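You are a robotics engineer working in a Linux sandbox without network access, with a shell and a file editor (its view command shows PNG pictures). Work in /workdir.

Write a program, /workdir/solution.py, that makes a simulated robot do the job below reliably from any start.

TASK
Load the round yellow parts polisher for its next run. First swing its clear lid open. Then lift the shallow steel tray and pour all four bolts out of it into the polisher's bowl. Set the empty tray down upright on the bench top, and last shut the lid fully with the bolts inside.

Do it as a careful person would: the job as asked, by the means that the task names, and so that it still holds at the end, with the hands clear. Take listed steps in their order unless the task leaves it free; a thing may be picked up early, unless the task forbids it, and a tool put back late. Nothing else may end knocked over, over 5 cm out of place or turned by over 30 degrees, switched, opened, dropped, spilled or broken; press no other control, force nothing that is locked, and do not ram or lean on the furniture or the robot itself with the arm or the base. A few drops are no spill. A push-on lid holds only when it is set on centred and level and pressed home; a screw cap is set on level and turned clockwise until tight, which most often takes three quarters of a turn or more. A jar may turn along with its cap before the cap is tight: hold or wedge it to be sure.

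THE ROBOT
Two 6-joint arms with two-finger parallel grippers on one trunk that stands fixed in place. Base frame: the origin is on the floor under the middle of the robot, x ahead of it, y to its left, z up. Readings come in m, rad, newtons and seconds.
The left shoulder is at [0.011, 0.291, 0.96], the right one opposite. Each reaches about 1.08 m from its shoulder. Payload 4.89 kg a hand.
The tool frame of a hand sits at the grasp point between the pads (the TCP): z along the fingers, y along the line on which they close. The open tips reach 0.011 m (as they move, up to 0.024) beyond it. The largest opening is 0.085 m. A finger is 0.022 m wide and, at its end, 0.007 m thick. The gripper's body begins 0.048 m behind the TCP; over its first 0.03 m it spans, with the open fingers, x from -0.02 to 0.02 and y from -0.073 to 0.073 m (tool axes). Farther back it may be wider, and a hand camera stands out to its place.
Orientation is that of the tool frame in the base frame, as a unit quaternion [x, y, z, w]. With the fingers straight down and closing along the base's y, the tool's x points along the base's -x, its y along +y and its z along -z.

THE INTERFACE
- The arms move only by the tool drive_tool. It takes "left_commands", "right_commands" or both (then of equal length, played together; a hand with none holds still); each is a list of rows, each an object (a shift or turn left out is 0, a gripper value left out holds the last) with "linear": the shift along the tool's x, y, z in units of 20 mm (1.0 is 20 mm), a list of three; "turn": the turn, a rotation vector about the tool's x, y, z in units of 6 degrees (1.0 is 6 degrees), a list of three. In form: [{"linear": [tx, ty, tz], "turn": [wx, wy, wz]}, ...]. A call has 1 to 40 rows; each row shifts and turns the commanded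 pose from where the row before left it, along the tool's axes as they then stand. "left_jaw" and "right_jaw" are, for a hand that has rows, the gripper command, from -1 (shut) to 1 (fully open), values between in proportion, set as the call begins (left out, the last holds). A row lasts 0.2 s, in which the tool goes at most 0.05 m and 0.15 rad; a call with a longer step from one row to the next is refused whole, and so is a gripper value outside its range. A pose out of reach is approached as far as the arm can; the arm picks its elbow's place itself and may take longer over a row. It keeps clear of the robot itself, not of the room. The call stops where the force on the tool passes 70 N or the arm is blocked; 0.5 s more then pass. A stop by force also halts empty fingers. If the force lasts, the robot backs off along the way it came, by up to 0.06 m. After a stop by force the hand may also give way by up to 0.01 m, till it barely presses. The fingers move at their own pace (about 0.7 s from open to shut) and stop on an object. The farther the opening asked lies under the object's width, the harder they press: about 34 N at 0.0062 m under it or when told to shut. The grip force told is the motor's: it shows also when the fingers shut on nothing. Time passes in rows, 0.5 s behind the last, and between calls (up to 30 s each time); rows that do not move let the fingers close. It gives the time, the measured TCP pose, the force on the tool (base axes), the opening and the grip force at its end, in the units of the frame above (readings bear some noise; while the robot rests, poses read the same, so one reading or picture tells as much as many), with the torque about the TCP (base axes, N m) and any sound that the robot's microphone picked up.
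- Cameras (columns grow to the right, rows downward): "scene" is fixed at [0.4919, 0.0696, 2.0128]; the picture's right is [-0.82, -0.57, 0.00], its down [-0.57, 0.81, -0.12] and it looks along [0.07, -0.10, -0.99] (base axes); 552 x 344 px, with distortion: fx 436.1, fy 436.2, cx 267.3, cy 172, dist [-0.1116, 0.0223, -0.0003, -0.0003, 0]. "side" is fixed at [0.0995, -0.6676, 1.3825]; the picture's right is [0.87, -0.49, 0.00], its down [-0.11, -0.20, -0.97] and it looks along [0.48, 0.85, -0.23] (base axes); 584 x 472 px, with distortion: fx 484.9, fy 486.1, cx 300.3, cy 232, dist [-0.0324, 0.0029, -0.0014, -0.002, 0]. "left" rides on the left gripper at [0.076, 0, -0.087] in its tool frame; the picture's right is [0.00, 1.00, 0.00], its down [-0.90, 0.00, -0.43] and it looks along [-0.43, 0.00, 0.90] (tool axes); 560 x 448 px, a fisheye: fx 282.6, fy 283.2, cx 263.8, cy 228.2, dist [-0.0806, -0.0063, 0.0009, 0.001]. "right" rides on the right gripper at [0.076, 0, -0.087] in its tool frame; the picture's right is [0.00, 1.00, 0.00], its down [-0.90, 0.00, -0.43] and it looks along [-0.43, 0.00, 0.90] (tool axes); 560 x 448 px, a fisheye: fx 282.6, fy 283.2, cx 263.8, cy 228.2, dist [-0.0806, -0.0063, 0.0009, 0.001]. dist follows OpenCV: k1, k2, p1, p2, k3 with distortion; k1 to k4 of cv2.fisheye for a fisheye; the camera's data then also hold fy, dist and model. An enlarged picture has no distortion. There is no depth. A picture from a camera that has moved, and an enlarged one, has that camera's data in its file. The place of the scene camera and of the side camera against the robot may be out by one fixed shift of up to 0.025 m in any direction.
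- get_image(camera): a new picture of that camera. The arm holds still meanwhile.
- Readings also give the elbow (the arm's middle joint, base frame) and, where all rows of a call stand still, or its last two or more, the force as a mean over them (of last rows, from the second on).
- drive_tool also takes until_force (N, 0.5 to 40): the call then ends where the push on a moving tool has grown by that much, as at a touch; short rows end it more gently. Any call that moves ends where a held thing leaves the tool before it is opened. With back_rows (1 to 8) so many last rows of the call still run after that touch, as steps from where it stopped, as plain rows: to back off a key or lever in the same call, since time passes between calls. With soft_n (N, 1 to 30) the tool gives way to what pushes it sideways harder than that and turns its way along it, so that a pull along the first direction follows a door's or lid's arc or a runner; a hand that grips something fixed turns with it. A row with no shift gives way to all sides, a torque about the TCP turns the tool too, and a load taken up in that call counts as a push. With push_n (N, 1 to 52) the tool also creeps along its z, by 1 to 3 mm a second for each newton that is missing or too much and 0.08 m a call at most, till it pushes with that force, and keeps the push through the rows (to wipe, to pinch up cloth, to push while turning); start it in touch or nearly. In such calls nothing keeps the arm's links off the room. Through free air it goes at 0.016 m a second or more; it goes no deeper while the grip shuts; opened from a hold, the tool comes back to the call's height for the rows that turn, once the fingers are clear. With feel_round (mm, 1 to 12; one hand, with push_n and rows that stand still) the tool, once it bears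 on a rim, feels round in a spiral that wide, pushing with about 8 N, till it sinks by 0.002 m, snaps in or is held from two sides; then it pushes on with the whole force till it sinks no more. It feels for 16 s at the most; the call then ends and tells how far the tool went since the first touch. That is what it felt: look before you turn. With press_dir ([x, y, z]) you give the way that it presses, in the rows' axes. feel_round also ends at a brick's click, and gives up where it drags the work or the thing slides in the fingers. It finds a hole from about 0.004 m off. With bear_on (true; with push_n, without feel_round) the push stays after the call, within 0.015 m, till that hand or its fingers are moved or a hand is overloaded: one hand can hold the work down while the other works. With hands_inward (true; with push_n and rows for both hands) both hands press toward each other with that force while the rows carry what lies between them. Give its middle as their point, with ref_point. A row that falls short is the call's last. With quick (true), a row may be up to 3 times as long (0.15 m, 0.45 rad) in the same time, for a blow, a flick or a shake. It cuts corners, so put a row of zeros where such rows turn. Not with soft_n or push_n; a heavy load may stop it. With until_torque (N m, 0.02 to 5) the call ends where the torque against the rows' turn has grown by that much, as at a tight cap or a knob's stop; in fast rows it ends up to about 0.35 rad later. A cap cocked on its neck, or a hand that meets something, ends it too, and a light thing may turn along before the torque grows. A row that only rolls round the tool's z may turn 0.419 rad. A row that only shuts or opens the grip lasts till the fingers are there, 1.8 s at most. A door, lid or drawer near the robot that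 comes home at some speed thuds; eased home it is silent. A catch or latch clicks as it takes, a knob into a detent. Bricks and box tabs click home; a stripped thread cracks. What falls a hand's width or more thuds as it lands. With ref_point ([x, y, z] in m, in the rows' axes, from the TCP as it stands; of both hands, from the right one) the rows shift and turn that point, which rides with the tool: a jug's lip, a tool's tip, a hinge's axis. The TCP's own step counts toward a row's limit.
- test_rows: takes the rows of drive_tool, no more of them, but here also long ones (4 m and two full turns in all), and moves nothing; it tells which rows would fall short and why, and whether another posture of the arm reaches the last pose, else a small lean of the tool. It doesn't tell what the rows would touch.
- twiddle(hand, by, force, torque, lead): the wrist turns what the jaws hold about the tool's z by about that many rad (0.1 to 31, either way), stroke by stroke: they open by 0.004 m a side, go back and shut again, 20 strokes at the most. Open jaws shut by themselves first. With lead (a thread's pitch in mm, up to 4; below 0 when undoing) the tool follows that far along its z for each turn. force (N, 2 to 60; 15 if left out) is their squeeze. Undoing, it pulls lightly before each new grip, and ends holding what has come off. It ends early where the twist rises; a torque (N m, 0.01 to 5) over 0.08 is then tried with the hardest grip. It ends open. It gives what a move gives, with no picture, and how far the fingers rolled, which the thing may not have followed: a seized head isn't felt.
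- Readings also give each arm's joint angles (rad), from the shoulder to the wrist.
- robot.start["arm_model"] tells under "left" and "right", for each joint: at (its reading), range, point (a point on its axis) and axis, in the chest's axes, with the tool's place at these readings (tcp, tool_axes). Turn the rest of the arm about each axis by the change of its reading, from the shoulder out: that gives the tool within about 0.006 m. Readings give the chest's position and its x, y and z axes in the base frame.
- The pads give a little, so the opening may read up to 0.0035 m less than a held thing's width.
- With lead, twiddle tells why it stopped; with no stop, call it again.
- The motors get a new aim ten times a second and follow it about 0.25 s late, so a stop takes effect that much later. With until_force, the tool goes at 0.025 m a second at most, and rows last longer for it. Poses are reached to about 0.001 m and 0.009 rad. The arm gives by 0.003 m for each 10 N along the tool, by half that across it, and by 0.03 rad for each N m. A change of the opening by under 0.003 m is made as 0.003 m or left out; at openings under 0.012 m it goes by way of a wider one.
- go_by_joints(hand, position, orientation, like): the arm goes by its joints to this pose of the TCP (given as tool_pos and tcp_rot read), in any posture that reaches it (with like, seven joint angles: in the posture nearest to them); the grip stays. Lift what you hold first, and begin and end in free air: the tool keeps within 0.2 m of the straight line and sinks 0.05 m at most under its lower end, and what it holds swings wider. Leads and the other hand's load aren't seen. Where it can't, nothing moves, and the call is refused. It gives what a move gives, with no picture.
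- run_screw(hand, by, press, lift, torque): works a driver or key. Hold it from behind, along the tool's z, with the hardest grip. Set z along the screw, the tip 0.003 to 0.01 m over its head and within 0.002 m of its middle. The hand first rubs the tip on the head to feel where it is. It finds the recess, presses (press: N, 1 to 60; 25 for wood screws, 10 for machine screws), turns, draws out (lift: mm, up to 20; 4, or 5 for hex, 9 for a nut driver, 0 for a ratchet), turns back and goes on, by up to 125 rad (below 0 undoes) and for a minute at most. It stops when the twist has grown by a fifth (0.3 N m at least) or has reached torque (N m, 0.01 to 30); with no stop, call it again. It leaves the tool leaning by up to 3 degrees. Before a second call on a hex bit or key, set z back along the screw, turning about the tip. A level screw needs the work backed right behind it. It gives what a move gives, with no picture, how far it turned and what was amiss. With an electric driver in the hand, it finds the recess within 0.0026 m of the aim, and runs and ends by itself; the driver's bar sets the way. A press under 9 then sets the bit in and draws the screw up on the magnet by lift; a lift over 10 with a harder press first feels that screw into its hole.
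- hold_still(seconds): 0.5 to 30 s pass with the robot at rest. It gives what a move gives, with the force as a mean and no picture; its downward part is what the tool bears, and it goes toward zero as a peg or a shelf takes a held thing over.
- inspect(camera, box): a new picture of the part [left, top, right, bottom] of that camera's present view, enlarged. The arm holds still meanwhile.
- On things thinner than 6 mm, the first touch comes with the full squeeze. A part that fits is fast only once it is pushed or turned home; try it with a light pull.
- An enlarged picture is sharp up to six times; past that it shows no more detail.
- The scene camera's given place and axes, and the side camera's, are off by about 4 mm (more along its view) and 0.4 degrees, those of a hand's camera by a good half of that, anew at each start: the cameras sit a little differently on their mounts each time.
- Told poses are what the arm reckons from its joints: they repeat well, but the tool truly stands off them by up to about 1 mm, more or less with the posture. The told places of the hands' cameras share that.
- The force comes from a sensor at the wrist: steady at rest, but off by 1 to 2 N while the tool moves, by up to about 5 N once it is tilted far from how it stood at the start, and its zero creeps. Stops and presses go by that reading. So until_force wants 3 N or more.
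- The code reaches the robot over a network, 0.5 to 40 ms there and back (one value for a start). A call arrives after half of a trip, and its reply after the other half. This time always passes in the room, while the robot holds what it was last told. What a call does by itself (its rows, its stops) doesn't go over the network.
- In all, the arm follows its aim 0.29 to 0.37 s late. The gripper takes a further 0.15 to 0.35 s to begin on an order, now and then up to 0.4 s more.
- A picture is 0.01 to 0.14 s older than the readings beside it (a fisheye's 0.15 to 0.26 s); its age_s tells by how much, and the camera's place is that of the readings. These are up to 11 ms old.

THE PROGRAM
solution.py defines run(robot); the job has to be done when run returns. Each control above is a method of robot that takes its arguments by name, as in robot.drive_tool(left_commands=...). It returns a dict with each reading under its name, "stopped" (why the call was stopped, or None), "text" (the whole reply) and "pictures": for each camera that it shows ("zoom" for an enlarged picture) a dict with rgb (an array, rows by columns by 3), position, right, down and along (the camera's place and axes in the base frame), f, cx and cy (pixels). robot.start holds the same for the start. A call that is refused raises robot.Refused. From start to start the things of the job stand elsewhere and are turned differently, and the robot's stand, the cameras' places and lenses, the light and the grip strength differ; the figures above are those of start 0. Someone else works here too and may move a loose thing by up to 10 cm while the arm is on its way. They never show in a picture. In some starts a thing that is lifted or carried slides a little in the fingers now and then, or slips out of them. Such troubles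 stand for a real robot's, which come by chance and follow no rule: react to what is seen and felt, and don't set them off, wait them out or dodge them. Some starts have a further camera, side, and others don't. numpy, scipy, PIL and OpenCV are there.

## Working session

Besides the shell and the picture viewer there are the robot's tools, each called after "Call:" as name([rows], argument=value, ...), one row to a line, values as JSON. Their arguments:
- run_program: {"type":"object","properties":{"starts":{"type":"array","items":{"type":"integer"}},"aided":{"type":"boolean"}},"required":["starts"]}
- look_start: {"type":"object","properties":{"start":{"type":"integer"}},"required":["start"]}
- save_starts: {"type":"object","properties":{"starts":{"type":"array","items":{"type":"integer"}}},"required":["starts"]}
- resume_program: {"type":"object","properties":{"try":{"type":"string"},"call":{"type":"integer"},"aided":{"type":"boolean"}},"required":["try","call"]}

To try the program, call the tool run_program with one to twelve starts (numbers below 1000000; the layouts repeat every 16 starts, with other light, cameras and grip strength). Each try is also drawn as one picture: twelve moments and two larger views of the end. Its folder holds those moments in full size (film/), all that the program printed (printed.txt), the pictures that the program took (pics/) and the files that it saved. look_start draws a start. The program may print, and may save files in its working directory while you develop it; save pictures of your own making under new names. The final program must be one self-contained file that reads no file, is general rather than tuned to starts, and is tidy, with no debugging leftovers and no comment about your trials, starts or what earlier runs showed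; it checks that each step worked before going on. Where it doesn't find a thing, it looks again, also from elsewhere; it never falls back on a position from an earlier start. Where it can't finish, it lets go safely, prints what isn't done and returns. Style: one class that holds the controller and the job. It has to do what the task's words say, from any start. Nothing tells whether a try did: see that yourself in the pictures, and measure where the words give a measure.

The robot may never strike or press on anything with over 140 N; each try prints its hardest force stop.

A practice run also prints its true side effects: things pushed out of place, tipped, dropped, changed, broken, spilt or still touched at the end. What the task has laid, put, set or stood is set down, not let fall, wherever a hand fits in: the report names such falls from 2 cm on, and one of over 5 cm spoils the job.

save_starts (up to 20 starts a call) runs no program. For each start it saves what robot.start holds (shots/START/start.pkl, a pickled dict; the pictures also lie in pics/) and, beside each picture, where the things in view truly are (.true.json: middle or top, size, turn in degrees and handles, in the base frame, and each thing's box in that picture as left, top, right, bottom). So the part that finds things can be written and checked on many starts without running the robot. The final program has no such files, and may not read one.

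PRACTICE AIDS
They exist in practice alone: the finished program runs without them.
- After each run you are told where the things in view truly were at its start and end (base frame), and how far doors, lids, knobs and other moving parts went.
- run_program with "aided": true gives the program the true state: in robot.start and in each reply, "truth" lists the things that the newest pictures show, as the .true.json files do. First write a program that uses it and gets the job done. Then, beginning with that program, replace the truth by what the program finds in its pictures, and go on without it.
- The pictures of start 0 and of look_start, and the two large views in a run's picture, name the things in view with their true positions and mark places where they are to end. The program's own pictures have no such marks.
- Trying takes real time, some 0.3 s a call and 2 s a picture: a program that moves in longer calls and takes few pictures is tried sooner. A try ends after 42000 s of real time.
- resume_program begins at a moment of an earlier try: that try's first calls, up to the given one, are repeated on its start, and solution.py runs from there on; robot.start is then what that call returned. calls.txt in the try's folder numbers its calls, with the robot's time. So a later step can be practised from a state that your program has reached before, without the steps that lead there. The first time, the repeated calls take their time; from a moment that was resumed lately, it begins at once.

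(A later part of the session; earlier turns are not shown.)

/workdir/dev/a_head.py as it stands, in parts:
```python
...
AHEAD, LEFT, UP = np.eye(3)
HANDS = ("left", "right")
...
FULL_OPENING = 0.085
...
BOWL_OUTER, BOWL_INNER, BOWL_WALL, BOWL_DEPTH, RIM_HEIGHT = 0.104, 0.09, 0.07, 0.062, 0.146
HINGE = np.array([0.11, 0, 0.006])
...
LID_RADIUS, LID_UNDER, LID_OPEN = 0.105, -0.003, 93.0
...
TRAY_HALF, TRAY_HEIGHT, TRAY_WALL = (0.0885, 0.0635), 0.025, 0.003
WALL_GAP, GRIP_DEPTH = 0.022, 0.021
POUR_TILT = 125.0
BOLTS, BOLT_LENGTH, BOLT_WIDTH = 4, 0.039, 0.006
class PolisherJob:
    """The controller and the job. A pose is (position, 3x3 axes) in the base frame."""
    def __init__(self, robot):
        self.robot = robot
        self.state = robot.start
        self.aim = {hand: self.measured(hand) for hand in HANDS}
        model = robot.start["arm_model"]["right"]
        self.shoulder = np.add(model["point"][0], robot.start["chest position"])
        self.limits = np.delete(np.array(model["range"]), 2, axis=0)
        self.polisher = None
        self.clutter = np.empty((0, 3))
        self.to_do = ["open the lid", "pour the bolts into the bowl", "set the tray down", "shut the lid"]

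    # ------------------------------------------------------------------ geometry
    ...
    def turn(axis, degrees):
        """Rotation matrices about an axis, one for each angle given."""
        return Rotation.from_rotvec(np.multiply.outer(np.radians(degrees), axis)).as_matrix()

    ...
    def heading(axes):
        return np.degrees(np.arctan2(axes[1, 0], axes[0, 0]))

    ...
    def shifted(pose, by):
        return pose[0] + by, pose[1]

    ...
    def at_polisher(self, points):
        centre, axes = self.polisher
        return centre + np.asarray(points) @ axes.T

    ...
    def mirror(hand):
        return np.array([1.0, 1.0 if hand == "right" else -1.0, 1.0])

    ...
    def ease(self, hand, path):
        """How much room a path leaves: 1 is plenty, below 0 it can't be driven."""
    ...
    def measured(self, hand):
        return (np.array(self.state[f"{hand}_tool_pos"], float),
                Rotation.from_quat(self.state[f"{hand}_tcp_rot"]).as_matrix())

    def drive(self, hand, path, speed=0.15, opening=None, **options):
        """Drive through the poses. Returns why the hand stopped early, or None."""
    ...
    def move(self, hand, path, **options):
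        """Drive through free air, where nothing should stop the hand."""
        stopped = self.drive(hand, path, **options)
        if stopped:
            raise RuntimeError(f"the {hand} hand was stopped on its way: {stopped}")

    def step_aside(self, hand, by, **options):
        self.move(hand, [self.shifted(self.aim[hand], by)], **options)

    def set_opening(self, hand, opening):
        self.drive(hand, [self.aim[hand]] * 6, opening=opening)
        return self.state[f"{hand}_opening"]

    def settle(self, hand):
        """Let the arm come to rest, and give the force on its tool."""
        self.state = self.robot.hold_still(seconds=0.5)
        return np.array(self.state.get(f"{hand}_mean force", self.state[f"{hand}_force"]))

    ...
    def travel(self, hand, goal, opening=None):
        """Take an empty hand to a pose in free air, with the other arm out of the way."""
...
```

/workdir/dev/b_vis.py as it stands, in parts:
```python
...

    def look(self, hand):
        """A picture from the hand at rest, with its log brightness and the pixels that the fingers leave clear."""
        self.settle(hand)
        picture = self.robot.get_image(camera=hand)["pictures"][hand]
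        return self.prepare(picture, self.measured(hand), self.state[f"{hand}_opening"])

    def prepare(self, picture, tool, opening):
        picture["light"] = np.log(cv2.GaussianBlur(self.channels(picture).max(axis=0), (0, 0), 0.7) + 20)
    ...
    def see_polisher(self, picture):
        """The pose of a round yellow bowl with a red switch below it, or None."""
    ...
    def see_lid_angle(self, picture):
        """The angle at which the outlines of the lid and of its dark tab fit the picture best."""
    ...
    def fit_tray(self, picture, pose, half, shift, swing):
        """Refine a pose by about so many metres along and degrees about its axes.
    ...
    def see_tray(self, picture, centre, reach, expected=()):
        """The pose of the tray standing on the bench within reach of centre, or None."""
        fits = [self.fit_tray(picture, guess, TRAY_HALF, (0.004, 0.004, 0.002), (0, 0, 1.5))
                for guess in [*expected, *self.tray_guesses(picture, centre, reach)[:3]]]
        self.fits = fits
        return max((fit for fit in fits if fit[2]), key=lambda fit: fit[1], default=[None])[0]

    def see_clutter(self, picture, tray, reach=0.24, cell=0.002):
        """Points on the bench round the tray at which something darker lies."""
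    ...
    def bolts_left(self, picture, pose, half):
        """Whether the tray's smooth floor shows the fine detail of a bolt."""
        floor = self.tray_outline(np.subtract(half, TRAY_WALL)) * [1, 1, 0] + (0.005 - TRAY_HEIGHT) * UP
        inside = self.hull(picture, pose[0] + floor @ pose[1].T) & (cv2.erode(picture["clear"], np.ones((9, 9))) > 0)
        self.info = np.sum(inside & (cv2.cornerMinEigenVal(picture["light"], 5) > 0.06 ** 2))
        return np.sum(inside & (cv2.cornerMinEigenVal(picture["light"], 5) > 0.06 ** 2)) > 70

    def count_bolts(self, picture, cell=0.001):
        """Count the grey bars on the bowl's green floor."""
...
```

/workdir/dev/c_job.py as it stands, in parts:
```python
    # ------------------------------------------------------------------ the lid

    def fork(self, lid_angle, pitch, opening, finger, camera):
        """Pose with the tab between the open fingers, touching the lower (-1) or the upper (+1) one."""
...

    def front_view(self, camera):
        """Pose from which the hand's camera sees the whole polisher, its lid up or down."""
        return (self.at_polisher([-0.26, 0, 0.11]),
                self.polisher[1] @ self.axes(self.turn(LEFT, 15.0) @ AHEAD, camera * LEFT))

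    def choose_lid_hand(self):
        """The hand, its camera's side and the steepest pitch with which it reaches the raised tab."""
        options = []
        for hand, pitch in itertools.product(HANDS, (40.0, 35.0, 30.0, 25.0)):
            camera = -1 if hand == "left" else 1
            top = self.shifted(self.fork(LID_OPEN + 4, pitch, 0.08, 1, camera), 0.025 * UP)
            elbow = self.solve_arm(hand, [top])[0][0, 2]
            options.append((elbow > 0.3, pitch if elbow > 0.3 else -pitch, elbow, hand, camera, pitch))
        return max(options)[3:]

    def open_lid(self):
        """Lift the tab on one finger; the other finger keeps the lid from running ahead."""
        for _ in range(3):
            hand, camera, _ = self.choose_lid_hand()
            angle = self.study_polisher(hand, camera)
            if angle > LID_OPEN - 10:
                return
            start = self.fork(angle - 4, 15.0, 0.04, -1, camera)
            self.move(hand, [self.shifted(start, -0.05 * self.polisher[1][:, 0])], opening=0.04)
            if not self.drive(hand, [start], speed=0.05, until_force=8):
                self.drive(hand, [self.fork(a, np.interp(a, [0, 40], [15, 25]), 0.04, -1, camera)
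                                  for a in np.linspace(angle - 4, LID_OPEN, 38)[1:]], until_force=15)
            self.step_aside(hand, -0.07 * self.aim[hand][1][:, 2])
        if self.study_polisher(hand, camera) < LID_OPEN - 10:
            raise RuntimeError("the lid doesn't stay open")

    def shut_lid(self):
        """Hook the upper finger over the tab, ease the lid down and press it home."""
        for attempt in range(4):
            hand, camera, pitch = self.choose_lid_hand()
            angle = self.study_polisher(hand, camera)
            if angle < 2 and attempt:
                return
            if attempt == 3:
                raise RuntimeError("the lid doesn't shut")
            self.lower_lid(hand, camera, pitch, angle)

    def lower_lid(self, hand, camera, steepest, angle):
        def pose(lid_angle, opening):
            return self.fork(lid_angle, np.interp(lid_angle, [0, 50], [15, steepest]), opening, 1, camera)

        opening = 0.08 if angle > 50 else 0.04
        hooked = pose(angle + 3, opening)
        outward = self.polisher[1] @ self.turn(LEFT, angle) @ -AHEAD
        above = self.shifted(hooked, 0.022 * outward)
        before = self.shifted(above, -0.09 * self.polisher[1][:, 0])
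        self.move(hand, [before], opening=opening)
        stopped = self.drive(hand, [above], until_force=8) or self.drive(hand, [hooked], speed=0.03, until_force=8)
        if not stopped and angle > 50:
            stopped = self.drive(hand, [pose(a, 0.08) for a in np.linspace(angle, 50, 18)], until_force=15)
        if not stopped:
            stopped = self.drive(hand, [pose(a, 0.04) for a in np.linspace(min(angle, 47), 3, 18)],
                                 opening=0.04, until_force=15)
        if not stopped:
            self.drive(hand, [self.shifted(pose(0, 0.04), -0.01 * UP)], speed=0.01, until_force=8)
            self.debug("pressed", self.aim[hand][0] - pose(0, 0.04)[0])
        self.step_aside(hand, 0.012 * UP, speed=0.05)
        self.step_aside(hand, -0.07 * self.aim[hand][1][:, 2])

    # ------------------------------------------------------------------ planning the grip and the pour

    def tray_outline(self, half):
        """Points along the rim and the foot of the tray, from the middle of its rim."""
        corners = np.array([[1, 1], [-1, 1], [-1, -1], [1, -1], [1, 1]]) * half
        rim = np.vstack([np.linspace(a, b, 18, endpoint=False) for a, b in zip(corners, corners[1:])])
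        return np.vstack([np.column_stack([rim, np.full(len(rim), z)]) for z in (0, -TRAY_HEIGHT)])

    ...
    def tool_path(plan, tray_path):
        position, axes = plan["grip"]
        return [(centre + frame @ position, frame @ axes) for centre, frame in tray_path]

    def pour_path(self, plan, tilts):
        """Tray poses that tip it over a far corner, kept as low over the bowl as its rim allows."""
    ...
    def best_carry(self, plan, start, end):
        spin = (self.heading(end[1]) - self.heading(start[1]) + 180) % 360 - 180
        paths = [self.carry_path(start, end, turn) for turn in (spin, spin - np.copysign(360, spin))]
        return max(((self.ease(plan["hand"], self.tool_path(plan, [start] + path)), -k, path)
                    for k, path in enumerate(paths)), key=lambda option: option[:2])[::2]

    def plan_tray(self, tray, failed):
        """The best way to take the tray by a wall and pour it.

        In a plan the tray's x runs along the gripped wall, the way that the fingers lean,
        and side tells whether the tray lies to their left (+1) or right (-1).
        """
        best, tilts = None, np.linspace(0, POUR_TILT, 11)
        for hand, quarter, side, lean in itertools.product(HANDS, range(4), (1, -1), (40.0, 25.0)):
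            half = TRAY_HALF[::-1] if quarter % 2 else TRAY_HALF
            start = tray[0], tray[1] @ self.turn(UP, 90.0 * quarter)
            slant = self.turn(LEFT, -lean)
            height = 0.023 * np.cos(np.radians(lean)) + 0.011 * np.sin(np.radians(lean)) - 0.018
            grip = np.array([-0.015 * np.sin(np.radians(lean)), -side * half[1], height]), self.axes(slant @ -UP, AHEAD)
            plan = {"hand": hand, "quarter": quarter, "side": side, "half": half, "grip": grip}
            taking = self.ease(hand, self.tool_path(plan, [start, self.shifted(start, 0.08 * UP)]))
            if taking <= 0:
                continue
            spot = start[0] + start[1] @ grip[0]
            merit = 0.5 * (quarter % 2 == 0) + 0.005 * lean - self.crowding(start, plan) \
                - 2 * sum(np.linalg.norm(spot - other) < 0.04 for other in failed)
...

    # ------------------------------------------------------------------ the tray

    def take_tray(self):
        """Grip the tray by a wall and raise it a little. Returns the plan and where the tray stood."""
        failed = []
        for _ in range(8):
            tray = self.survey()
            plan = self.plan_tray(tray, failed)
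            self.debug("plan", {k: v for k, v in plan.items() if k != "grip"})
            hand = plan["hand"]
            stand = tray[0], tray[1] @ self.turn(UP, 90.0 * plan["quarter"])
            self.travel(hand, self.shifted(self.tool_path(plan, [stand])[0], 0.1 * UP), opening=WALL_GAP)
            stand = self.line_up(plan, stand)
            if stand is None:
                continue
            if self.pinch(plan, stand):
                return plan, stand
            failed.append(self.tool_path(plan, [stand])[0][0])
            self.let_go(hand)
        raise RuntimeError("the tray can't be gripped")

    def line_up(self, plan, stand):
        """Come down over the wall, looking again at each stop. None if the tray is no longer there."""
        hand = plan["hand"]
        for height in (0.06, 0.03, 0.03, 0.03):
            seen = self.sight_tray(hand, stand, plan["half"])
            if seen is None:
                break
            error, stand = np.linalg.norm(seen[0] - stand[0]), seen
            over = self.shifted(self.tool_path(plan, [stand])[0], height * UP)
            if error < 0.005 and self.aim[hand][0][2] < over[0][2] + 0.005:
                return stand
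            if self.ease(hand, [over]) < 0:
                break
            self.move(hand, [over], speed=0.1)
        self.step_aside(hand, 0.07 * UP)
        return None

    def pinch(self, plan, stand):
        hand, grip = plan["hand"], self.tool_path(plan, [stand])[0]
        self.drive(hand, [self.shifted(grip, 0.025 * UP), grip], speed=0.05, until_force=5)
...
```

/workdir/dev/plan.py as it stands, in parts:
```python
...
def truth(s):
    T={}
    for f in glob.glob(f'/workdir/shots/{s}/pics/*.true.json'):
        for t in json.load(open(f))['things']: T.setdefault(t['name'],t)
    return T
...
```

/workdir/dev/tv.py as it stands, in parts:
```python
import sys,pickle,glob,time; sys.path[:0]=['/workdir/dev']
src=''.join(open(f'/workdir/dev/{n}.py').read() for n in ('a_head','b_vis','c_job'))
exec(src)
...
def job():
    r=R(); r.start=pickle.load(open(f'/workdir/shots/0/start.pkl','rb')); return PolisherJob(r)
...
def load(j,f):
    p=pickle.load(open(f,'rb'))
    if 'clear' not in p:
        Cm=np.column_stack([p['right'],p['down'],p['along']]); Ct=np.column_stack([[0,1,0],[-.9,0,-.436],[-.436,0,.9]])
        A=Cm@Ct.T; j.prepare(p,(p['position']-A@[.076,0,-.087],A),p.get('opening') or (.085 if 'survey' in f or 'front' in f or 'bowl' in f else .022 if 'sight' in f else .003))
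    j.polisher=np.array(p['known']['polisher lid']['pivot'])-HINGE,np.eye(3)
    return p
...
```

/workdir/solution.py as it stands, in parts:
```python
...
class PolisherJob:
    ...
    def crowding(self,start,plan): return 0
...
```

View /workdir/pics/m.png

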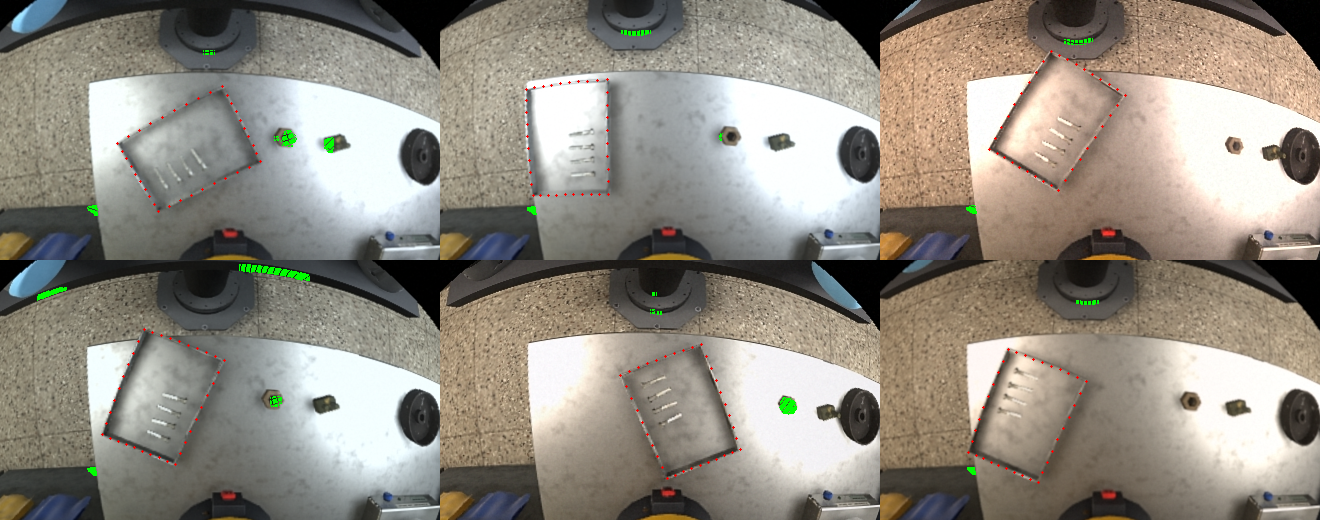

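```bash
cd /workdir/dev && python3 - <<'E'
s=open('old_c.py').read()

# ---- polisher and lid
s=s.replace('''    # ------------------------------------------------------------------ the lid
''','''    # ------------------------------------------------------------------ the polisher and its lid

    def find_polisher(self):
        """Look over the bench from high up, from one place after another."""
        for yaw, pitch, hand in itertools.product((0.0, 25.0, -25.0), (45.0, 60.0), HANDS):
            axes = self.turn(UP, yaw) @ self.axes(self.turn(LEFT, pitch) @ AHEAD, -UP)
            view = np.array([0.42, -0.2, 1.33]) * self.mirror(hand), axes
            if self.ease(hand, [view]) > 0:
                self.travel(hand, view, opening=FULL_OPENING)
                seen = self.see_polisher(self.look(hand, "search"))
                if seen:
                    self.polisher = seen
                    return
        raise RuntimeError("the polisher isn't to be seen")

    def study_polisher(self):
        """Measure the polisher from close in front of it. Returns the angle of its lid."""
        for aside in (0.0, 0.0, 0.03, -0.03, 0.0):
            hand, camera, _ = self.choose_lid_hand()
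            self.travel(hand, self.view(camera, [-0.26, aside, 0.11], 15.0), opening=FULL_OPENING)
            picture = self.look(hand, "front")
            seen = self.see_polisher(picture)
            if seen is None:
                self.find_polisher()
                continue
            moved, self.polisher = np.linalg.norm(seen[0] - self.polisher[0]), seen
            if moved < 0.03:
                self.debug("polisher", seen[0], self.heading(seen[1]), self.info, "moved", moved, "lid", self.see_lid_angle(picture))
                return self.see_lid_angle(picture)
        raise RuntimeError("the polisher can't be measured")
''')
a=s.index('    def front_view('); b=s.index('    def choose_lid_hand')
s=s[:a]+'''    def view(self, camera, position, pitch):
        """Pose that points at the polisher so many degrees downward, with the camera on the given side."""
        return self.at_polisher(position), self.polisher[1] @ self.axes(self.turn(LEFT, pitch) @ AHEAD, camera * LEFT)

'''+s[b:]
a=s.index('    def open_lid('); b=s.index('    def lower_lid(')
s=s[:a]+'''    def open_lid(self):
        for attempt in range(5):
            angle = self.study_polisher()
            if angle > LID_OPEN - 8:
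                return
            if attempt < 4:
                self.raise_lid(angle)
        raise RuntimeError("the lid doesn't stay open")

    def raise_lid(self, angle):
        """Lift the tab on one finger; the other finger keeps the lid from running ahead."""
        hand, camera, _ = self.choose_lid_hand()
        path = [self.fork(a, np.interp(a, [0, 40], [15, 25]), 0.04, -1, camera)
                for a in np.linspace(angle - 4, LID_OPEN, 38)]
        approach = [self.shifted(path[0], -0.05 * path[0][1][:, 2]), path[0]]
        if not self.drive(hand, approach, opening=0.04, until_force=8):
            self.drive(hand, path[1:], until_force=15)
        self.step_aside(hand, -0.07 * self.aim[hand][1][:, 2])

    def shut_lid(self):
        pressed = False
        for attempt in range(5):
            angle = self.study_polisher()
            if pressed and angle < 1.5:
                return
            if attempt < 4:
                pressed = self.lower_lid(LID_OPEN if abs(angle - LID_OPEN) < 4 and not attempt else angle)
        raise RuntimeError("the lid doesn't shut")

'''+s[b:]
s=s.replace('''    def lower_lid(self, hand, camera, steepest, angle):
        def pose(''','''    def lower_lid(self, angle):
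        """Hook the upper finger over the tab, ease the lid down and press it home. True if it came to a firm stop."""
        def pose(''').replace('''        opening = 0.08 if angle > 50 else 0.04
''','''        hand, camera, steepest = self.choose_lid_hand()
        opening, pressed = 0.08 if angle > 50 else 0.04, False
''').replace('''            self.drive(hand, [self.shifted(pose(0, 0.04), -0.01 * UP)], speed=0.01, until_force=8)
''','''            pressed = bool(self.drive(hand, [self.shifted(pose(0, 0.04), -0.01 * UP)], speed=0.01, until_force=8))
''').replace('''        self.step_aside(hand, 0.012 * UP, speed=0.05)
        self.step_aside(hand, -0.07 * self.aim[hand][1][:, 2])
''','''        self.step_aside(hand, 0.012 * UP, speed=0.05)
        self.step_aside(hand, -0.07 * self.aim[hand][1][:, 2])
        return pressed
''')

# ---- planner
s=s.replace("height = 0.023 * np.cos(np.radians(lean)) + 0.011 * np.sin(np.radians(lean)) - 0.018","height = 0.024 * np.cos(np.radians(lean)) + 0.011 * np.sin(np.radians(lean)) - GRIP_DEPTH")
s=s.replace('''    def plan_tray(self''','''    def crowding(self, tray, plan):
        """From 0 to 2: how near other things lie to the outer finger and the knuckle behind it."""
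        spots = tray[0] + (plan["grip"][0] + [[0, -0.015 * plan["side"], 0], [-0.04, -0.03 * plan["side"], 0]]) @ tray[1].T
        gap = np.linalg.norm((self.clutter[:, None] - spots)[..., :2], axis=-1).min(initial=1.0)
        return np.interp(gap, [0.015, 0.045], [2.0, 0.0])

    def plan_tray(self''')

a=s.index('    # ------------------------------------------------------------------ the tray')
s=s[:a]+'''    # ------------------------------------------------------------------ the tray

    def survey(self):
        """Find the tray standing on the bench, looking down from one place after another."""
        for spot in ([-0.24, -0.04, 0.2], [-0.24, 0.08, 0.17], [-0.2, -0.15, 0.17], [-0.29, -0.04, 0.24], [-0.2, 0.2, 0.22]):
            view = self.at_polisher(spot), self.polisher[1] @ self.axes(-UP, -AHEAD)
            hands = [hand for hand in HANDS if self.ease(hand, [view]) > 0]
            if not hands:
                continue
            hand = min(hands, key=lambda hand: np.linalg.norm(self.aim[hand][0] - view[0]))
            self.travel(hand, view, opening=FULL_OPENING)
            picture = self.look(hand, "survey")
            seen = self.see_polisher(picture)
            if seen and np.linalg.norm(seen[0] - self.polisher[0]) > 0.02:
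                self.polisher = seen
            tray = self.see_tray(picture, self.at_polisher([-0.2, 0, TRAY_HEIGHT - RIM_HEIGHT]), 0.38)
            self.debug("survey", tray and (tray[0], self.heading(tray[1])), [(round(f[1], 2), f[2]) for f in self.fits], seen and seen[0] - self.polisher[0])
            if tray:
                self.clutter = self.see_clutter(picture, tray)
                return tray
        raise RuntimeError("the tray isn't to be seen standing on the bench")

    def take_tray(self):
        """Grip the tray by a wall and raise it a little. Returns the plan, which notes where the tray stood."""
        failed = []
        for _ in range(8):
            tray = self.survey()
            plan = self.plan_tray(tray, failed)
            self.debug("plan", {k: v for k, v in plan.items() if k != "grip"})
            hand = plan["hand"]
            stand = tray[0], tray[1] @ self.turn(UP, 90.0 * plan["quarter"])
            self.travel(hand, self.shifted(self.tool_path(plan, [stand])[0], 0.1 * UP), opening=WALL_GAP)
            stand = self.line_up(plan, stand)
            if stand is None:
                continue
            if self.pinch(plan, stand):
                return plan
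            self.debug("PINCH FAILED", self.state["text"])
            failed.append(self.tool_path(plan, [stand])[0][0])
            self.put_down(plan)
        raise RuntimeError("the tray can't be gripped")

    def line_up(self, plan, stand):
        """Come down over the wall, looking again at each stop. None if the tray is no longer there."""
        hand, quarter = plan["hand"], self.turn(UP, 90.0 * plan["quarter"])
        for _ in range(4):
            seen = self.see_tray(self.look(hand, "sight", plan), stand[0], 0.23, [(stand[0], stand[1] @ quarter.T)])
            self.debug("sight", seen and (seen[0] - stand[0], self.heading(stand[1].T @ seen[1] @ quarter)), [(round(f[1], 2), f[2]) for f in self.fits])
            if seen is None:
                break
            error = np.append((seen[0] - stand[0])[:2], 0)
            twist = (self.heading(stand[1].T @ seen[1] @ quarter) + 90) % 180 - 90
            if np.linalg.norm(error) > 0.025 or abs(twist) > 8:
                break
            stand = stand[0] + error, stand[1] @ self.turn(UP, twist)
            over = self.shifted(self.tool_path(plan, [stand])[0], 0.035 * UP)
            if np.linalg.norm(over[0] - self.aim[hand][0]) < 0.006:
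                return stand
            self.move(hand, [over], speed=0.1)
        self.step_aside(hand, 0.06 * UP)
        return None

    def pinch(self, plan, stand):
        """Feel for the tray's floor, shut the fingers on the wall, and try the grip with a small lift."""
        hand, grip = plan["hand"], self.tool_path(plan, [stand])[0]
        if self.drive(hand, [self.shifted(grip, 0.03 * UP), self.shifted(grip, 0.008 * UP)], until_force=5):
            return False
        self.drive(hand, [self.shifted(grip, -0.008 * UP)], speed=0.008, until_force=4)
        self.debug("floor", (self.aim[hand][0] - grip[0]) * 1000, self.state["stopped"])
        self.step_aside(hand, 0.002 * UP)
        empty = self.settle(hand)
        if not 0.0012 < self.set_opening(hand, 0) < 0.0055:
            return False
        plan["stand"], self.holding = self.held_tray(plan), plan
        self.step_aside(hand, 0.012 * UP, speed=0.03)
        weight = (empty - self.settle(hand))[2]
        self.debug("weight", weight)
        if weight < 1.2 or not self.holds(hand):
            return False
        plan["seen"] = self.see_in_hand(plan, "lifted")
        return plan["seen"] is not None

    def see_in_hand(self, plan, name):
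        """Where the held tray's middle is seen to be, in the tool frame; None if it isn't where the grip puts it."""
        hand, held = plan["hand"], self.held_tray(plan)
        pose, merit, clear = self.fit_tray(self.look(hand, name, plan), held, plan["half"], (0.005, 0.0015, 0.006), (1, 2, 0.5))
        self.debug(name, "in hand", (pose[0] - held[0]) @ held[1] * 1000, np.degrees(Rotation.from_matrix(held[1].T @ pose[1]).as_rotvec()), round(merit, 2), clear)
        return (pose[0] - self.aim[hand][0]) @ self.aim[hand][1] if clear else None

    def follow_slide(self, plan, name):
        """Allow for a slide of the tray in the fingers. False if too little of its wall is left between them."""
        seen = self.see_in_hand(plan, name)
        if seen is None:
            return False
        position, axes = plan["grip"]
        plan["grip"], plan["seen"] = (position - axes @ (seen - plan["seen"]), axes), seen
        plan["sunk"] = plan.get("sunk", 0) + plan["grip"][0][2] - position[2]
        return plan["sunk"] < 0.009

    def holds(self, hand):
        return self.state[f"{hand}_opening"] > 0.0012

    def held_tray(self, plan):
        position, axes = self.aim[plan["hand"]]
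        frame = axes @ plan["grip"][1].T
        return position - frame @ plan["grip"][0], frame

    def carry(self, plan, tray_path, speed):
        """Move the held tray. False if it was stopped or is no longer in the hand."""
        stopped = self.drive(plan["hand"], self.tool_path(plan, tray_path), speed=speed)
        if stopped: self.debug("CARRY STOPPED", self.state["text"])
        return not stopped and self.holds(plan["hand"])

    def pour(self, plan):
        """Tip the tray over the bowl and bring it level again. True if it was seen to be empty."""
        hand, tilts = plan["hand"], np.linspace(0, POUR_TILT, 51)
        path = self.pour_path(plan, tilts)[0]
        if not self.carry(plan, self.best_carry(plan, self.held_tray(plan), path[0])[1], 0.12) \\
                or not self.follow_slide(plan, "over"):
            return False
        empty = False
        if self.carry(plan, path[:35:2], 0.1) and self.carry(plan, path[35:], 0.06):
            for attempt in range(3):
                picture = self.look(hand, "poured", plan)
                pose = self.fit_tray(picture, self.held_tray(plan), plan["half"], (0.005, 0.0015, 0.006), (1, 2, 0.5))[0]
                empty = not self.bolts_left(picture, pose, plan["half"])
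                self.debug("empty", empty, self.info)
                if empty or attempt == 2 or not self.carry(plan, [path[-5], path[-1]] * 3, 0.2):
                    break
        if self.holds(hand):
            tilt = np.degrees(np.arccos(np.clip(self.held_tray(plan)[1][2, 2], -1, 1)))
            self.carry(plan, path[np.abs(tilts - tilt).argmin()::-2] + path[:1], 0.2)
        return empty

    def resting_place(self, plan):
        """Where the tray stood, or a little further in from the bench's edge if there is room."""
        stand = plan["stand"]
        inward = np.append((self.polisher[0] - stand[0])[:2], 0)
        for shift in (0.04, 0.03, 0.02, 0.01):
            place = self.shifted(stand, shift * inward / np.linalg.norm(inward))
            rim = place[0] + self.tray_outline(plan["half"]) @ place[1].T
            if np.linalg.norm((rim - self.polisher[0])[:, :2], axis=1).min() > 0.155 \\
                    and np.all(np.any(np.abs((self.clutter - place[0]) @ place[1])[:, :2] > np.add(plan["half"], 0.03), axis=1)) \\
                    and self.crowding(place, plan) < 0.5 and self.ease(plan["hand"], self.tool_path(plan, [place])) > 0.2:
                return place
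        return stand

    def put_down(self, plan):
        """Lower the tray, if it is held, till the bench bears it; then open the hand and lift it clear."""
        hand = plan["hand"]
        if self.holding and self.holds(hand):
            place, held = plan["stand"], self.held_tray(plan)
            if np.linalg.norm(held[0] - place[0]) > 0.03:
                place = self.resting_place(plan)
                self.debug("place", place[0] - plan["stand"][0])
                self.carry(plan, self.best_carry(plan, held, self.shifted(place, 0.025 * UP))[1], 0.15)
            if self.holds(hand):
                self.drive(hand, self.tool_path(plan, [self.shifted(place, -0.015 * UP)]), speed=0.015, until_force=4)
                self.debug("touch", (self.held_tray(plan)[0] - place[0]) * 1000, self.state["stopped"])
        self.set_opening(hand, WALL_GAP)
        self.holding = None
        self.step_aside(hand, 0.03 * UP, speed=0.05)
        self.step_aside(hand, 0.07 * UP)

    def bolts_in_bowl(self):
        """Count the bolts from above the bowl; from a second place too, if some may be hidden."""
        hand, camera, _ = self.choose_lid_hand()
        count = 0
        for position in ([-0.01, -0.06 * camera, 0.15], [-0.04, -0.02 * camera, 0.13]):
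            view = self.view(camera, position, 60.0)
            if count < BOLTS and self.ease(hand, [view]) > 0:
                self.travel(hand, view, opening=FULL_OPENING)
                count = max(count, self.count_bolts(self.look(hand, "bowl")))
                self.debug("bolts", count, self.covers)
        return count

    def load_bowl(self):
        for _ in range(5):
            plan = self.take_tray()
            empty = self.pour(plan)
            self.put_down(plan)
            if empty:
                break
        else:
            raise RuntimeError("the tray doesn't empty")
        self.survey()
        self.to_do.remove("set the tray down")
        if self.bolts_in_bowl() >= BOLTS:
            self.to_do.remove("pour the bolts into the bowl")

    # ------------------------------------------------------------------ the job

    def run(self):
        try:
            self.find_polisher()
            self.open_lid()
            self.to_do.remove("open the lid")
            self.load_bowl()
            self.shut_lid()
            self.to_do.remove("shut the lid")
            self.travel(self.choose_lid_hand()[0], None)
        except (RuntimeError, self.robot.Refused) as trouble:
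            print(f"Stopped: {trouble}.")
            self.debug("TROUBLE", trouble)
            if self.holding:
                self.put_down(self.holding)
        print("Not done: " + "; ".join(self.to_do) + "." if self.to_do else "Done.")


def run(robot):
    PolisherJob(robot).run()
'''
open('c_job.py','w').write(s)
h=open('a_head.py').read()
h=h.replace("        self.clutter = np.empty((0, 3))\n","        self.clutter = np.empty((0, 3))\n        self.holding = None\n")
open('a_head.py','w').write(h)
v=open('b_vis.py').read()
v=v.replace("def look(self, hand):","def look(self, hand, name, plan=None):").replace('''        picture = self.robot.get_image(camera=hand)["pictures"][hand]
        return self.prepare(picture, self.measured(hand), self.state[f"{hand}_opening"])
''','''        picture = self.robot.get_image(camera=hand)["pictures"][hand]
        self.keep(picture, hand, name, plan)
        return self.prepare(picture, self.measured(hand), self.state[f"{hand}_opening"])
''')
open('b_vis.py','w').write(v)
open('b_dbg.py','w').write('''
    # ---- practice helpers
    log=[]; nsnap=0
    def debug(self,*a):
        np.set_printoptions(precision=4,suppress=True,linewidth=250,legacy='1.25')
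        self.log.append(' '.join(str(x) for x in (self.state['clock'],)+a)); open('log.txt','w').write('\\n'.join(self.log)+'\\n')
    def trace(self,hand):
        s=self.state
        extra=[l for l in s['text'].split('\\n') if not l.startswith(('left','right','chest','clock'))]
        self.debug('   ',hand,s[hand+'_tool_pos'],'F',s[hand+'_force'],'M',s[hand+'_moment'],'op',s[hand+'_opening'],extra or '')
    def keep(self,picture,hand,name,plan):
        import pickle
        p=dict(picture,polisher=self.polisher,plan=plan,opening=self.state[hand+'_opening'],tool=self.measured(hand),held=plan and self.held_tray(plan))
        self.nsnap+=1; pickle.dump(p,open(f'{self.nsnap:02d}_{name}.pkl','wb'))
''')
t=open('tv.py').read()
t=t.replace("('a_head','b_vis','c_job')","('a_head','b_dbg','b_vis','c_job')").replace("    if 'clear' not in p:","    if 'tool' in p:\n        j.prepare(p,p['tool'],p['opening']); j.polisher=p['polisher']; return p\n    if 'clear' not in p:")
open('tv.py','w').write(t)
E
cat > mk.sh <<'E'
cd /workdir/dev && cat a_head.py b_dbg.py b_vis.py c_job.py > ../solution.py && python3 -m pyflakes ../solution.py 2>/dev/null; python3 -c "import ast;ast.parse(open('/workdir/solution.py').read())"
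E
sh mk.sh; cat > e10.py <<'E'
exec(open('/workdir/dev/tv.py').read())
from plan import truth
j=job()
for s in range(16):
    j.polisher=None
    T=truth(s); o=[]
    for hand in HANDS:
        v=np.array([0.42,-0.2,1.33])*j.mirror(hand), j.axes(j.turn(LEFT,45.)@AHEAD,-UP); o.append(j.ease(hand,[v]))
    j.polisher=np.array(T['polisher lid']['pivot'])-HINGE,np.eye(3)
    hand,cam,_=j.choose_lid_hand()
    o+=[j.ease(hand,[j.view(cam,p,a)]) for p,a in (([-.26,0,.11],15.),([-.01,-.06*cam,.15],60.),([-.04,-.02*cam,.13],60.))]
    o+=[j.ease(h,[(j.at_polisher([-.24,-.04,.2]),j.axes(-UP,-AHEAD))]) for h in HANDS]
    print(s,hand,np.round(o,2).tolist())
E
python3 e10.py
```

```text
0 left [1.0, 1.0, 1.0, 1.0, 1.0, 1.0, 1.0]
1 left [1.0, 1.0, 1.0, 1.0, 1.0, 1.0, 1.0]
2 left [1.0, 1.0, 1.0, 1.0, 1.0, 1.0, 0.92]
3 left [1.0, 1.0, 1.0, 1.0, 1.0, 1.0, 1.0]
4 left [1.0, 1.0, 1.0, 1.0, 1.0, 1.0, 1.0]
5 right [1.0, 1.0, 1.0, 1.0, 1.0, 1.0, 1.0]
6 left [1.0, 1.0, 1.0, 1.0, 1.0, 1.0, 1.0]
7 left [1.0, 1.0, 1.0, 1.0, 1.0, 1.0, 0.92]
8 left [1.0, 1.0, 1.0, 1.0, 1.0, 1.0, 1.0]
9 left [1.0, 1.0, 1.0, 1.0, 1.0, 1.0, 1.0]
10 left [1.0, 1.0, 1.0, 1.0, 1.0, 1.0, 1.0]
11 left [1.0, 1.0, 1.0, 1.0, 1.0, 1.0, 1.0]
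12 left [1.0, 1.0, 1.0, 1.0, 1.0, 1.0, 1.0]
13 left [1.0, 1.0, 1.0, 1.0, 1.0, 1.0, 1.0]
14 left [1.0, 1.0, 1.0, 1.0, 1.0, 1.0, 1.0]
15 left [1.0, 1.0, 1.0, 1.0, 1.0, 1.0, 1.0]
```

Call:
run_program(starts=[7,8,9,11])

```text
start 7: the program ran to its end; ended at 187 s after 65 calls; force stops 0; side effects: none; picture: runs/007_start7/film.png
truly, at the start (base frame, m): polisher lid middle [0.811, 0.08, 1.049], turned to -0.0 degrees (shut 0.0, open 95.0); steel parts tray middle [0.59, -0.067, 0.912], turned -94.0 degrees; polisher bowl top [0.82, 0.08, 0.984], turned -90.0 degrees; cover bolt middle [0.572, -0.006, 0.907], turned -4.0 degrees; cover bolt middle [0.571, -0.028, 0.907], turned 2.0 degrees; cover bolt middle [0.569, -0.05, 0.907], turned -4.0 degrees; cover bolt middle [0.568, -0.072, 0.907], turned 2.0 degrees; wash bench top top [0.725, 0.5, 0.9], turned -90.0 degrees
truly, at the end (base frame, m): polisher lid middle [0.811, 0.08, 1.049], turned to -0.0 degrees (shut 0.0, open 95.0); steel parts tray middle [0.593, -0.073, 0.912], turned -92.0 degrees; polisher bowl top [0.82, 0.08, 0.984], turned -90.0 degrees; cover bolt middle [0.802, 0.082, 0.988], turned 82.0 degrees; cover bolt middle [0.8, 0.089, 0.993], turned -138.0 degrees; cover bolt middle [0.815, 0.082, 0.992], turned 73.0 degrees; cover bolt middle [0.812, 0.035, 0.989], turned 40.0 degrees; wash bench top top [0.725, 0.5, 0.9], turned -90.0 degrees
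truly, parts that move: polisher lid turns from 0 (shut) to 95 (open) degrees: -0 at the start, -0 to 93.3 on the way, -0 at the end; polisher switch turns from -12 (shut) to 12 (open) degrees: -12 at the start, -12 to -12 on the way, -12 at the end; polisher disc turns from 0 (shut) to 360 (open) degrees: -0 at the start, -0 to -0 on the way, 0 at the end; ultrasonic start key slides from 0 (shut) to 4 (open) mm: -0 at the start, -0 to -0 on the way, -0 at the end; eight millimetre o-rings drawer slides from 0 (shut) to 115 (open) mm: 0 at the start, 0 to 0 on the way, 0 at the end; eighteen millimetre o-rings drawer slides from 0 (shut) to 115 (open) mm: -0 at the start, -0 to -0 on the way, -0 at the end; twenty millimetre oil seals drawer slides from 0 (shut) to 115 (open) mm: 0 at the start, 0 to 0 on the way, 0 at the end; ten millimetre sump rings drawer slides from 0 (shut) to 115 (open) mm: 0 at the start, 0 to 0 on the way, 0 at the end
Done.

start 8: the program ran to its end; ended at 196 s after 67 calls; force stops 0; side effects: none; picture: runs/007_start8/film.png
truly, at the start (base frame, m): polisher lid middle [0.711, 0.03, 1.049], turned to -0.0 degrees (shut 0.0, open 95.0); steel parts tray middle [0.449, -0.037, 0.912], turned 129.0 degrees; polisher bowl top [0.72, 0.03, 0.984], turned -90.0 degrees; cover bolt middle [0.504, -0.07, 0.907], turned -141.0 degrees; cover bolt middle [0.49, -0.053, 0.907], turned -135.0 degrees; cover bolt middle [0.476, -0.036, 0.907], turned -141.0 degrees; cover bolt middle [0.462, -0.018, 0.907], turned -135.0 degrees; wash bench top top [0.625, 0.45, 0.9], turned -90.0 degrees
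truly, at the end (base frame, m): polisher lid middle [0.711, 0.03, 1.049], turned to -0.0 degrees (shut 0.0, open 95.0); steel parts tray middle [0.485, -0.031, 0.912], turned 130.0 degrees; cover bolt middle [0.695, 0.006, 0.991], turned -102.0 degrees; cover bolt middle [0.685, 0.001, 0.988], turned -49.0 degrees; cover bolt middle [0.687, 0.025, 0.993], turned 142.0 degrees; cover bolt middle [0.721, -0.006, 0.989], turned 158.0 degrees; wash bench top top [0.625, 0.45, 0.9], turned -90.0 degrees
truly, parts that move: polisher lid turns from 0 (shut) to 95 (open) degrees: -0 at the start, -0 to 93.1 on the way, -0 at the end; polisher switch turns from -12 (shut) to 12 (open) degrees: -12 at the start, -12 to -12 on the way, -12 at the end; polisher disc turns from 0 (shut) to 360 (open) degrees: -0 at the start, -0 to -0 on the way, -0 at the end; ultrasonic start key slides from 0 (shut) to 4 (open) mm: -0 at the start, -0 to -0 on the way, -0 at the end; eight millimetre o-rings drawer slides from 0 (shut) to 115 (open) mm: 0 at the start, 0 to 0 on the way, 0 at the end; eighteen millimetre o-rings drawer slides from 0 (shut) to 115 (open) mm: -0 at the start, -0 to -0 on the way, -0 at the end
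Done.

start 9: the program ran to its end; ended at 242 s after 91 calls; force stops 0; side effects: none; picture: runs/007_start9/film.png
truly, at the start (base frame, m): polisher lid middle [0.761, 0.03, 1.049], turned to -0.0 degrees (shut 0.0, open 95.0); steel parts tray middle [0.495, -0.114, 0.912], turned 83.0 degrees; polisher bowl top [0.77, 0.03, 0.984], turned -90.0 degrees; cover bolt middle [0.51, -0.176, 0.907], turned 173.0 degrees; cover bolt middle [0.512, -0.154, 0.907], turned 179.0 degrees; cover bolt middle [0.515, -0.133, 0.907], turned 173.0 degrees; cover bolt middle [0.517, -0.111, 0.907], turned 179.0 degrees; wash bench top top [0.675, 0.45, 0.9], turned -90.0 degrees
truly, at the end (base frame, m): polisher lid middle [0.761, 0.03, 1.049], turned to -0.0 degrees (shut 0.0, open 95.0); steel parts tray middle [0.543, -0.124, 0.912], turned 78.0 degrees; polisher bowl top [0.77, 0.03, 0.984], turned -90.0 degrees; cover bolt middle [0.751, 0.006, 0.987], turned 147.0 degrees; cover bolt middle [0.842, 0.032, 0.988], turned -48.0 degrees; cover bolt middle [0.708, -0.001, 0.988], turned -64.0 degrees; cover bolt middle [0.723, 0.06, 0.988], turned -105.0 degrees; wash bench top top [0.675, 0.45, 0.9], turned -90.0 degrees
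truly, parts that move: polisher lid turns from 0 (shut) to 95 (open) degrees: -0 at the start, -0 to 93.4 on the way, -0 at the end; polisher switch turns from -12 (shut) to 12 (open) degrees: -12 at the start, -12 to -12 on the way, -12 at the end; polisher disc turns from 0 (shut) to 360 (open) degrees: -0 at the start, -0 to -0 on the way, -0 at the end; ultrasonic start key slides from 0 (shut) to 4 (open) mm: -0 at the start, -0 to -0 on the way, -0 at the end; eight millimetre o-rings drawer slides from 0 (shut) to 115 (open) mm: 0 at the start, 0 to 0 on the way, 0 at the end; eighteen millimetre o-rings drawer slides from 0 (shut) to 115 (open) mm: -0 at the start, -0 to -0 on the way, -0 at the end; twenty millimetre oil seals drawer slides from 0 (shut) to 115 (open) mm: 0 at the start, 0 to 0 on the way, 0 at the end; ten millimetre sump rings drawer slides from 0 (shut) to 115 (open) mm: 0 at the start, 0 to 0 on the way, 0 at the end
Done.

start 11: the program ran to its end; ended at 193 s after 67 calls; force stops 0; side effects: none; picture: runs/007_start11/film.png
truly, at the start (base frame, m): polisher lid middle [0.761, 0.08, 1.049], turned to -0.0 degrees (shut 0.0, open 95.0); steel parts tray middle [0.536, 0.098, 0.912], turned 175.0 degrees; polisher bowl top [0.77, 0.08, 0.984], turned -90.0 degrees; cover bolt middle [0.598, 0.114, 0.907], turned -95.0 degrees; cover bolt middle [0.576, 0.116, 0.907], turned -89.0 degrees; cover bolt middle [0.554, 0.118, 0.907], turned -95.0 degrees; cover bolt middle [0.532, 0.12, 0.907], turned -89.0 degrees; wash bench top top [0.675, 0.5, 0.9], turned -90.0 degrees
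truly, at the end (base frame, m): polisher lid middle [0.761, 0.08, 1.049], turned to -0.0 degrees (shut 0.0, open 95.0); steel parts tray middle [0.537, 0.098, 0.912], turned 174.0 degrees; cover bolt middle [0.782, 0.085, 0.987], turned -50.0 degrees; cover bolt middle [0.747, 0.098, 0.992], turned -36.0 degrees; cover bolt middle [0.749, 0.029, 0.988], turned 50.0 degrees; cover bolt middle [0.754, 0.092, 0.988], turned 85.0 degrees; wash bench top top [0.675, 0.5, 0.9], turned -90.0 degrees
truly, parts that move: polisher lid turns from 0 (shut) to 95 (open) degrees: -0 at the start, -0 to 94.6 on the way, -0 at the end; polisher switch turns from -12 (shut) to 12 (open) degrees: -12 at the start, -12 to -12 on the way, -12 at the end; polisher disc turns from 0 (shut) to 360 (open) degrees: -0 at the start, -0 to -0 on the way, -0 at the end; ultrasonic start key slides from 0 (shut) to 4 (open) mm: -0 at the start, -0 to -0 on the way, -0 at the end; eight millimetre o-rings drawer slides from 0 (shut) to 115 (open) mm: 0 at the start, 0 to 0 on the way, 0 at the end; eighteen millimetre o-rings drawer slides from 0 (shut) to 115 (open) mm: -0 at the start, -0 to -0 on the way, -0 at the end; twenty millimetre oil seals drawer slides from 0 (shut) to 115 (open) mm: 0 at the start, 0 to 0 on the way, 0 at the end
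Done.
```

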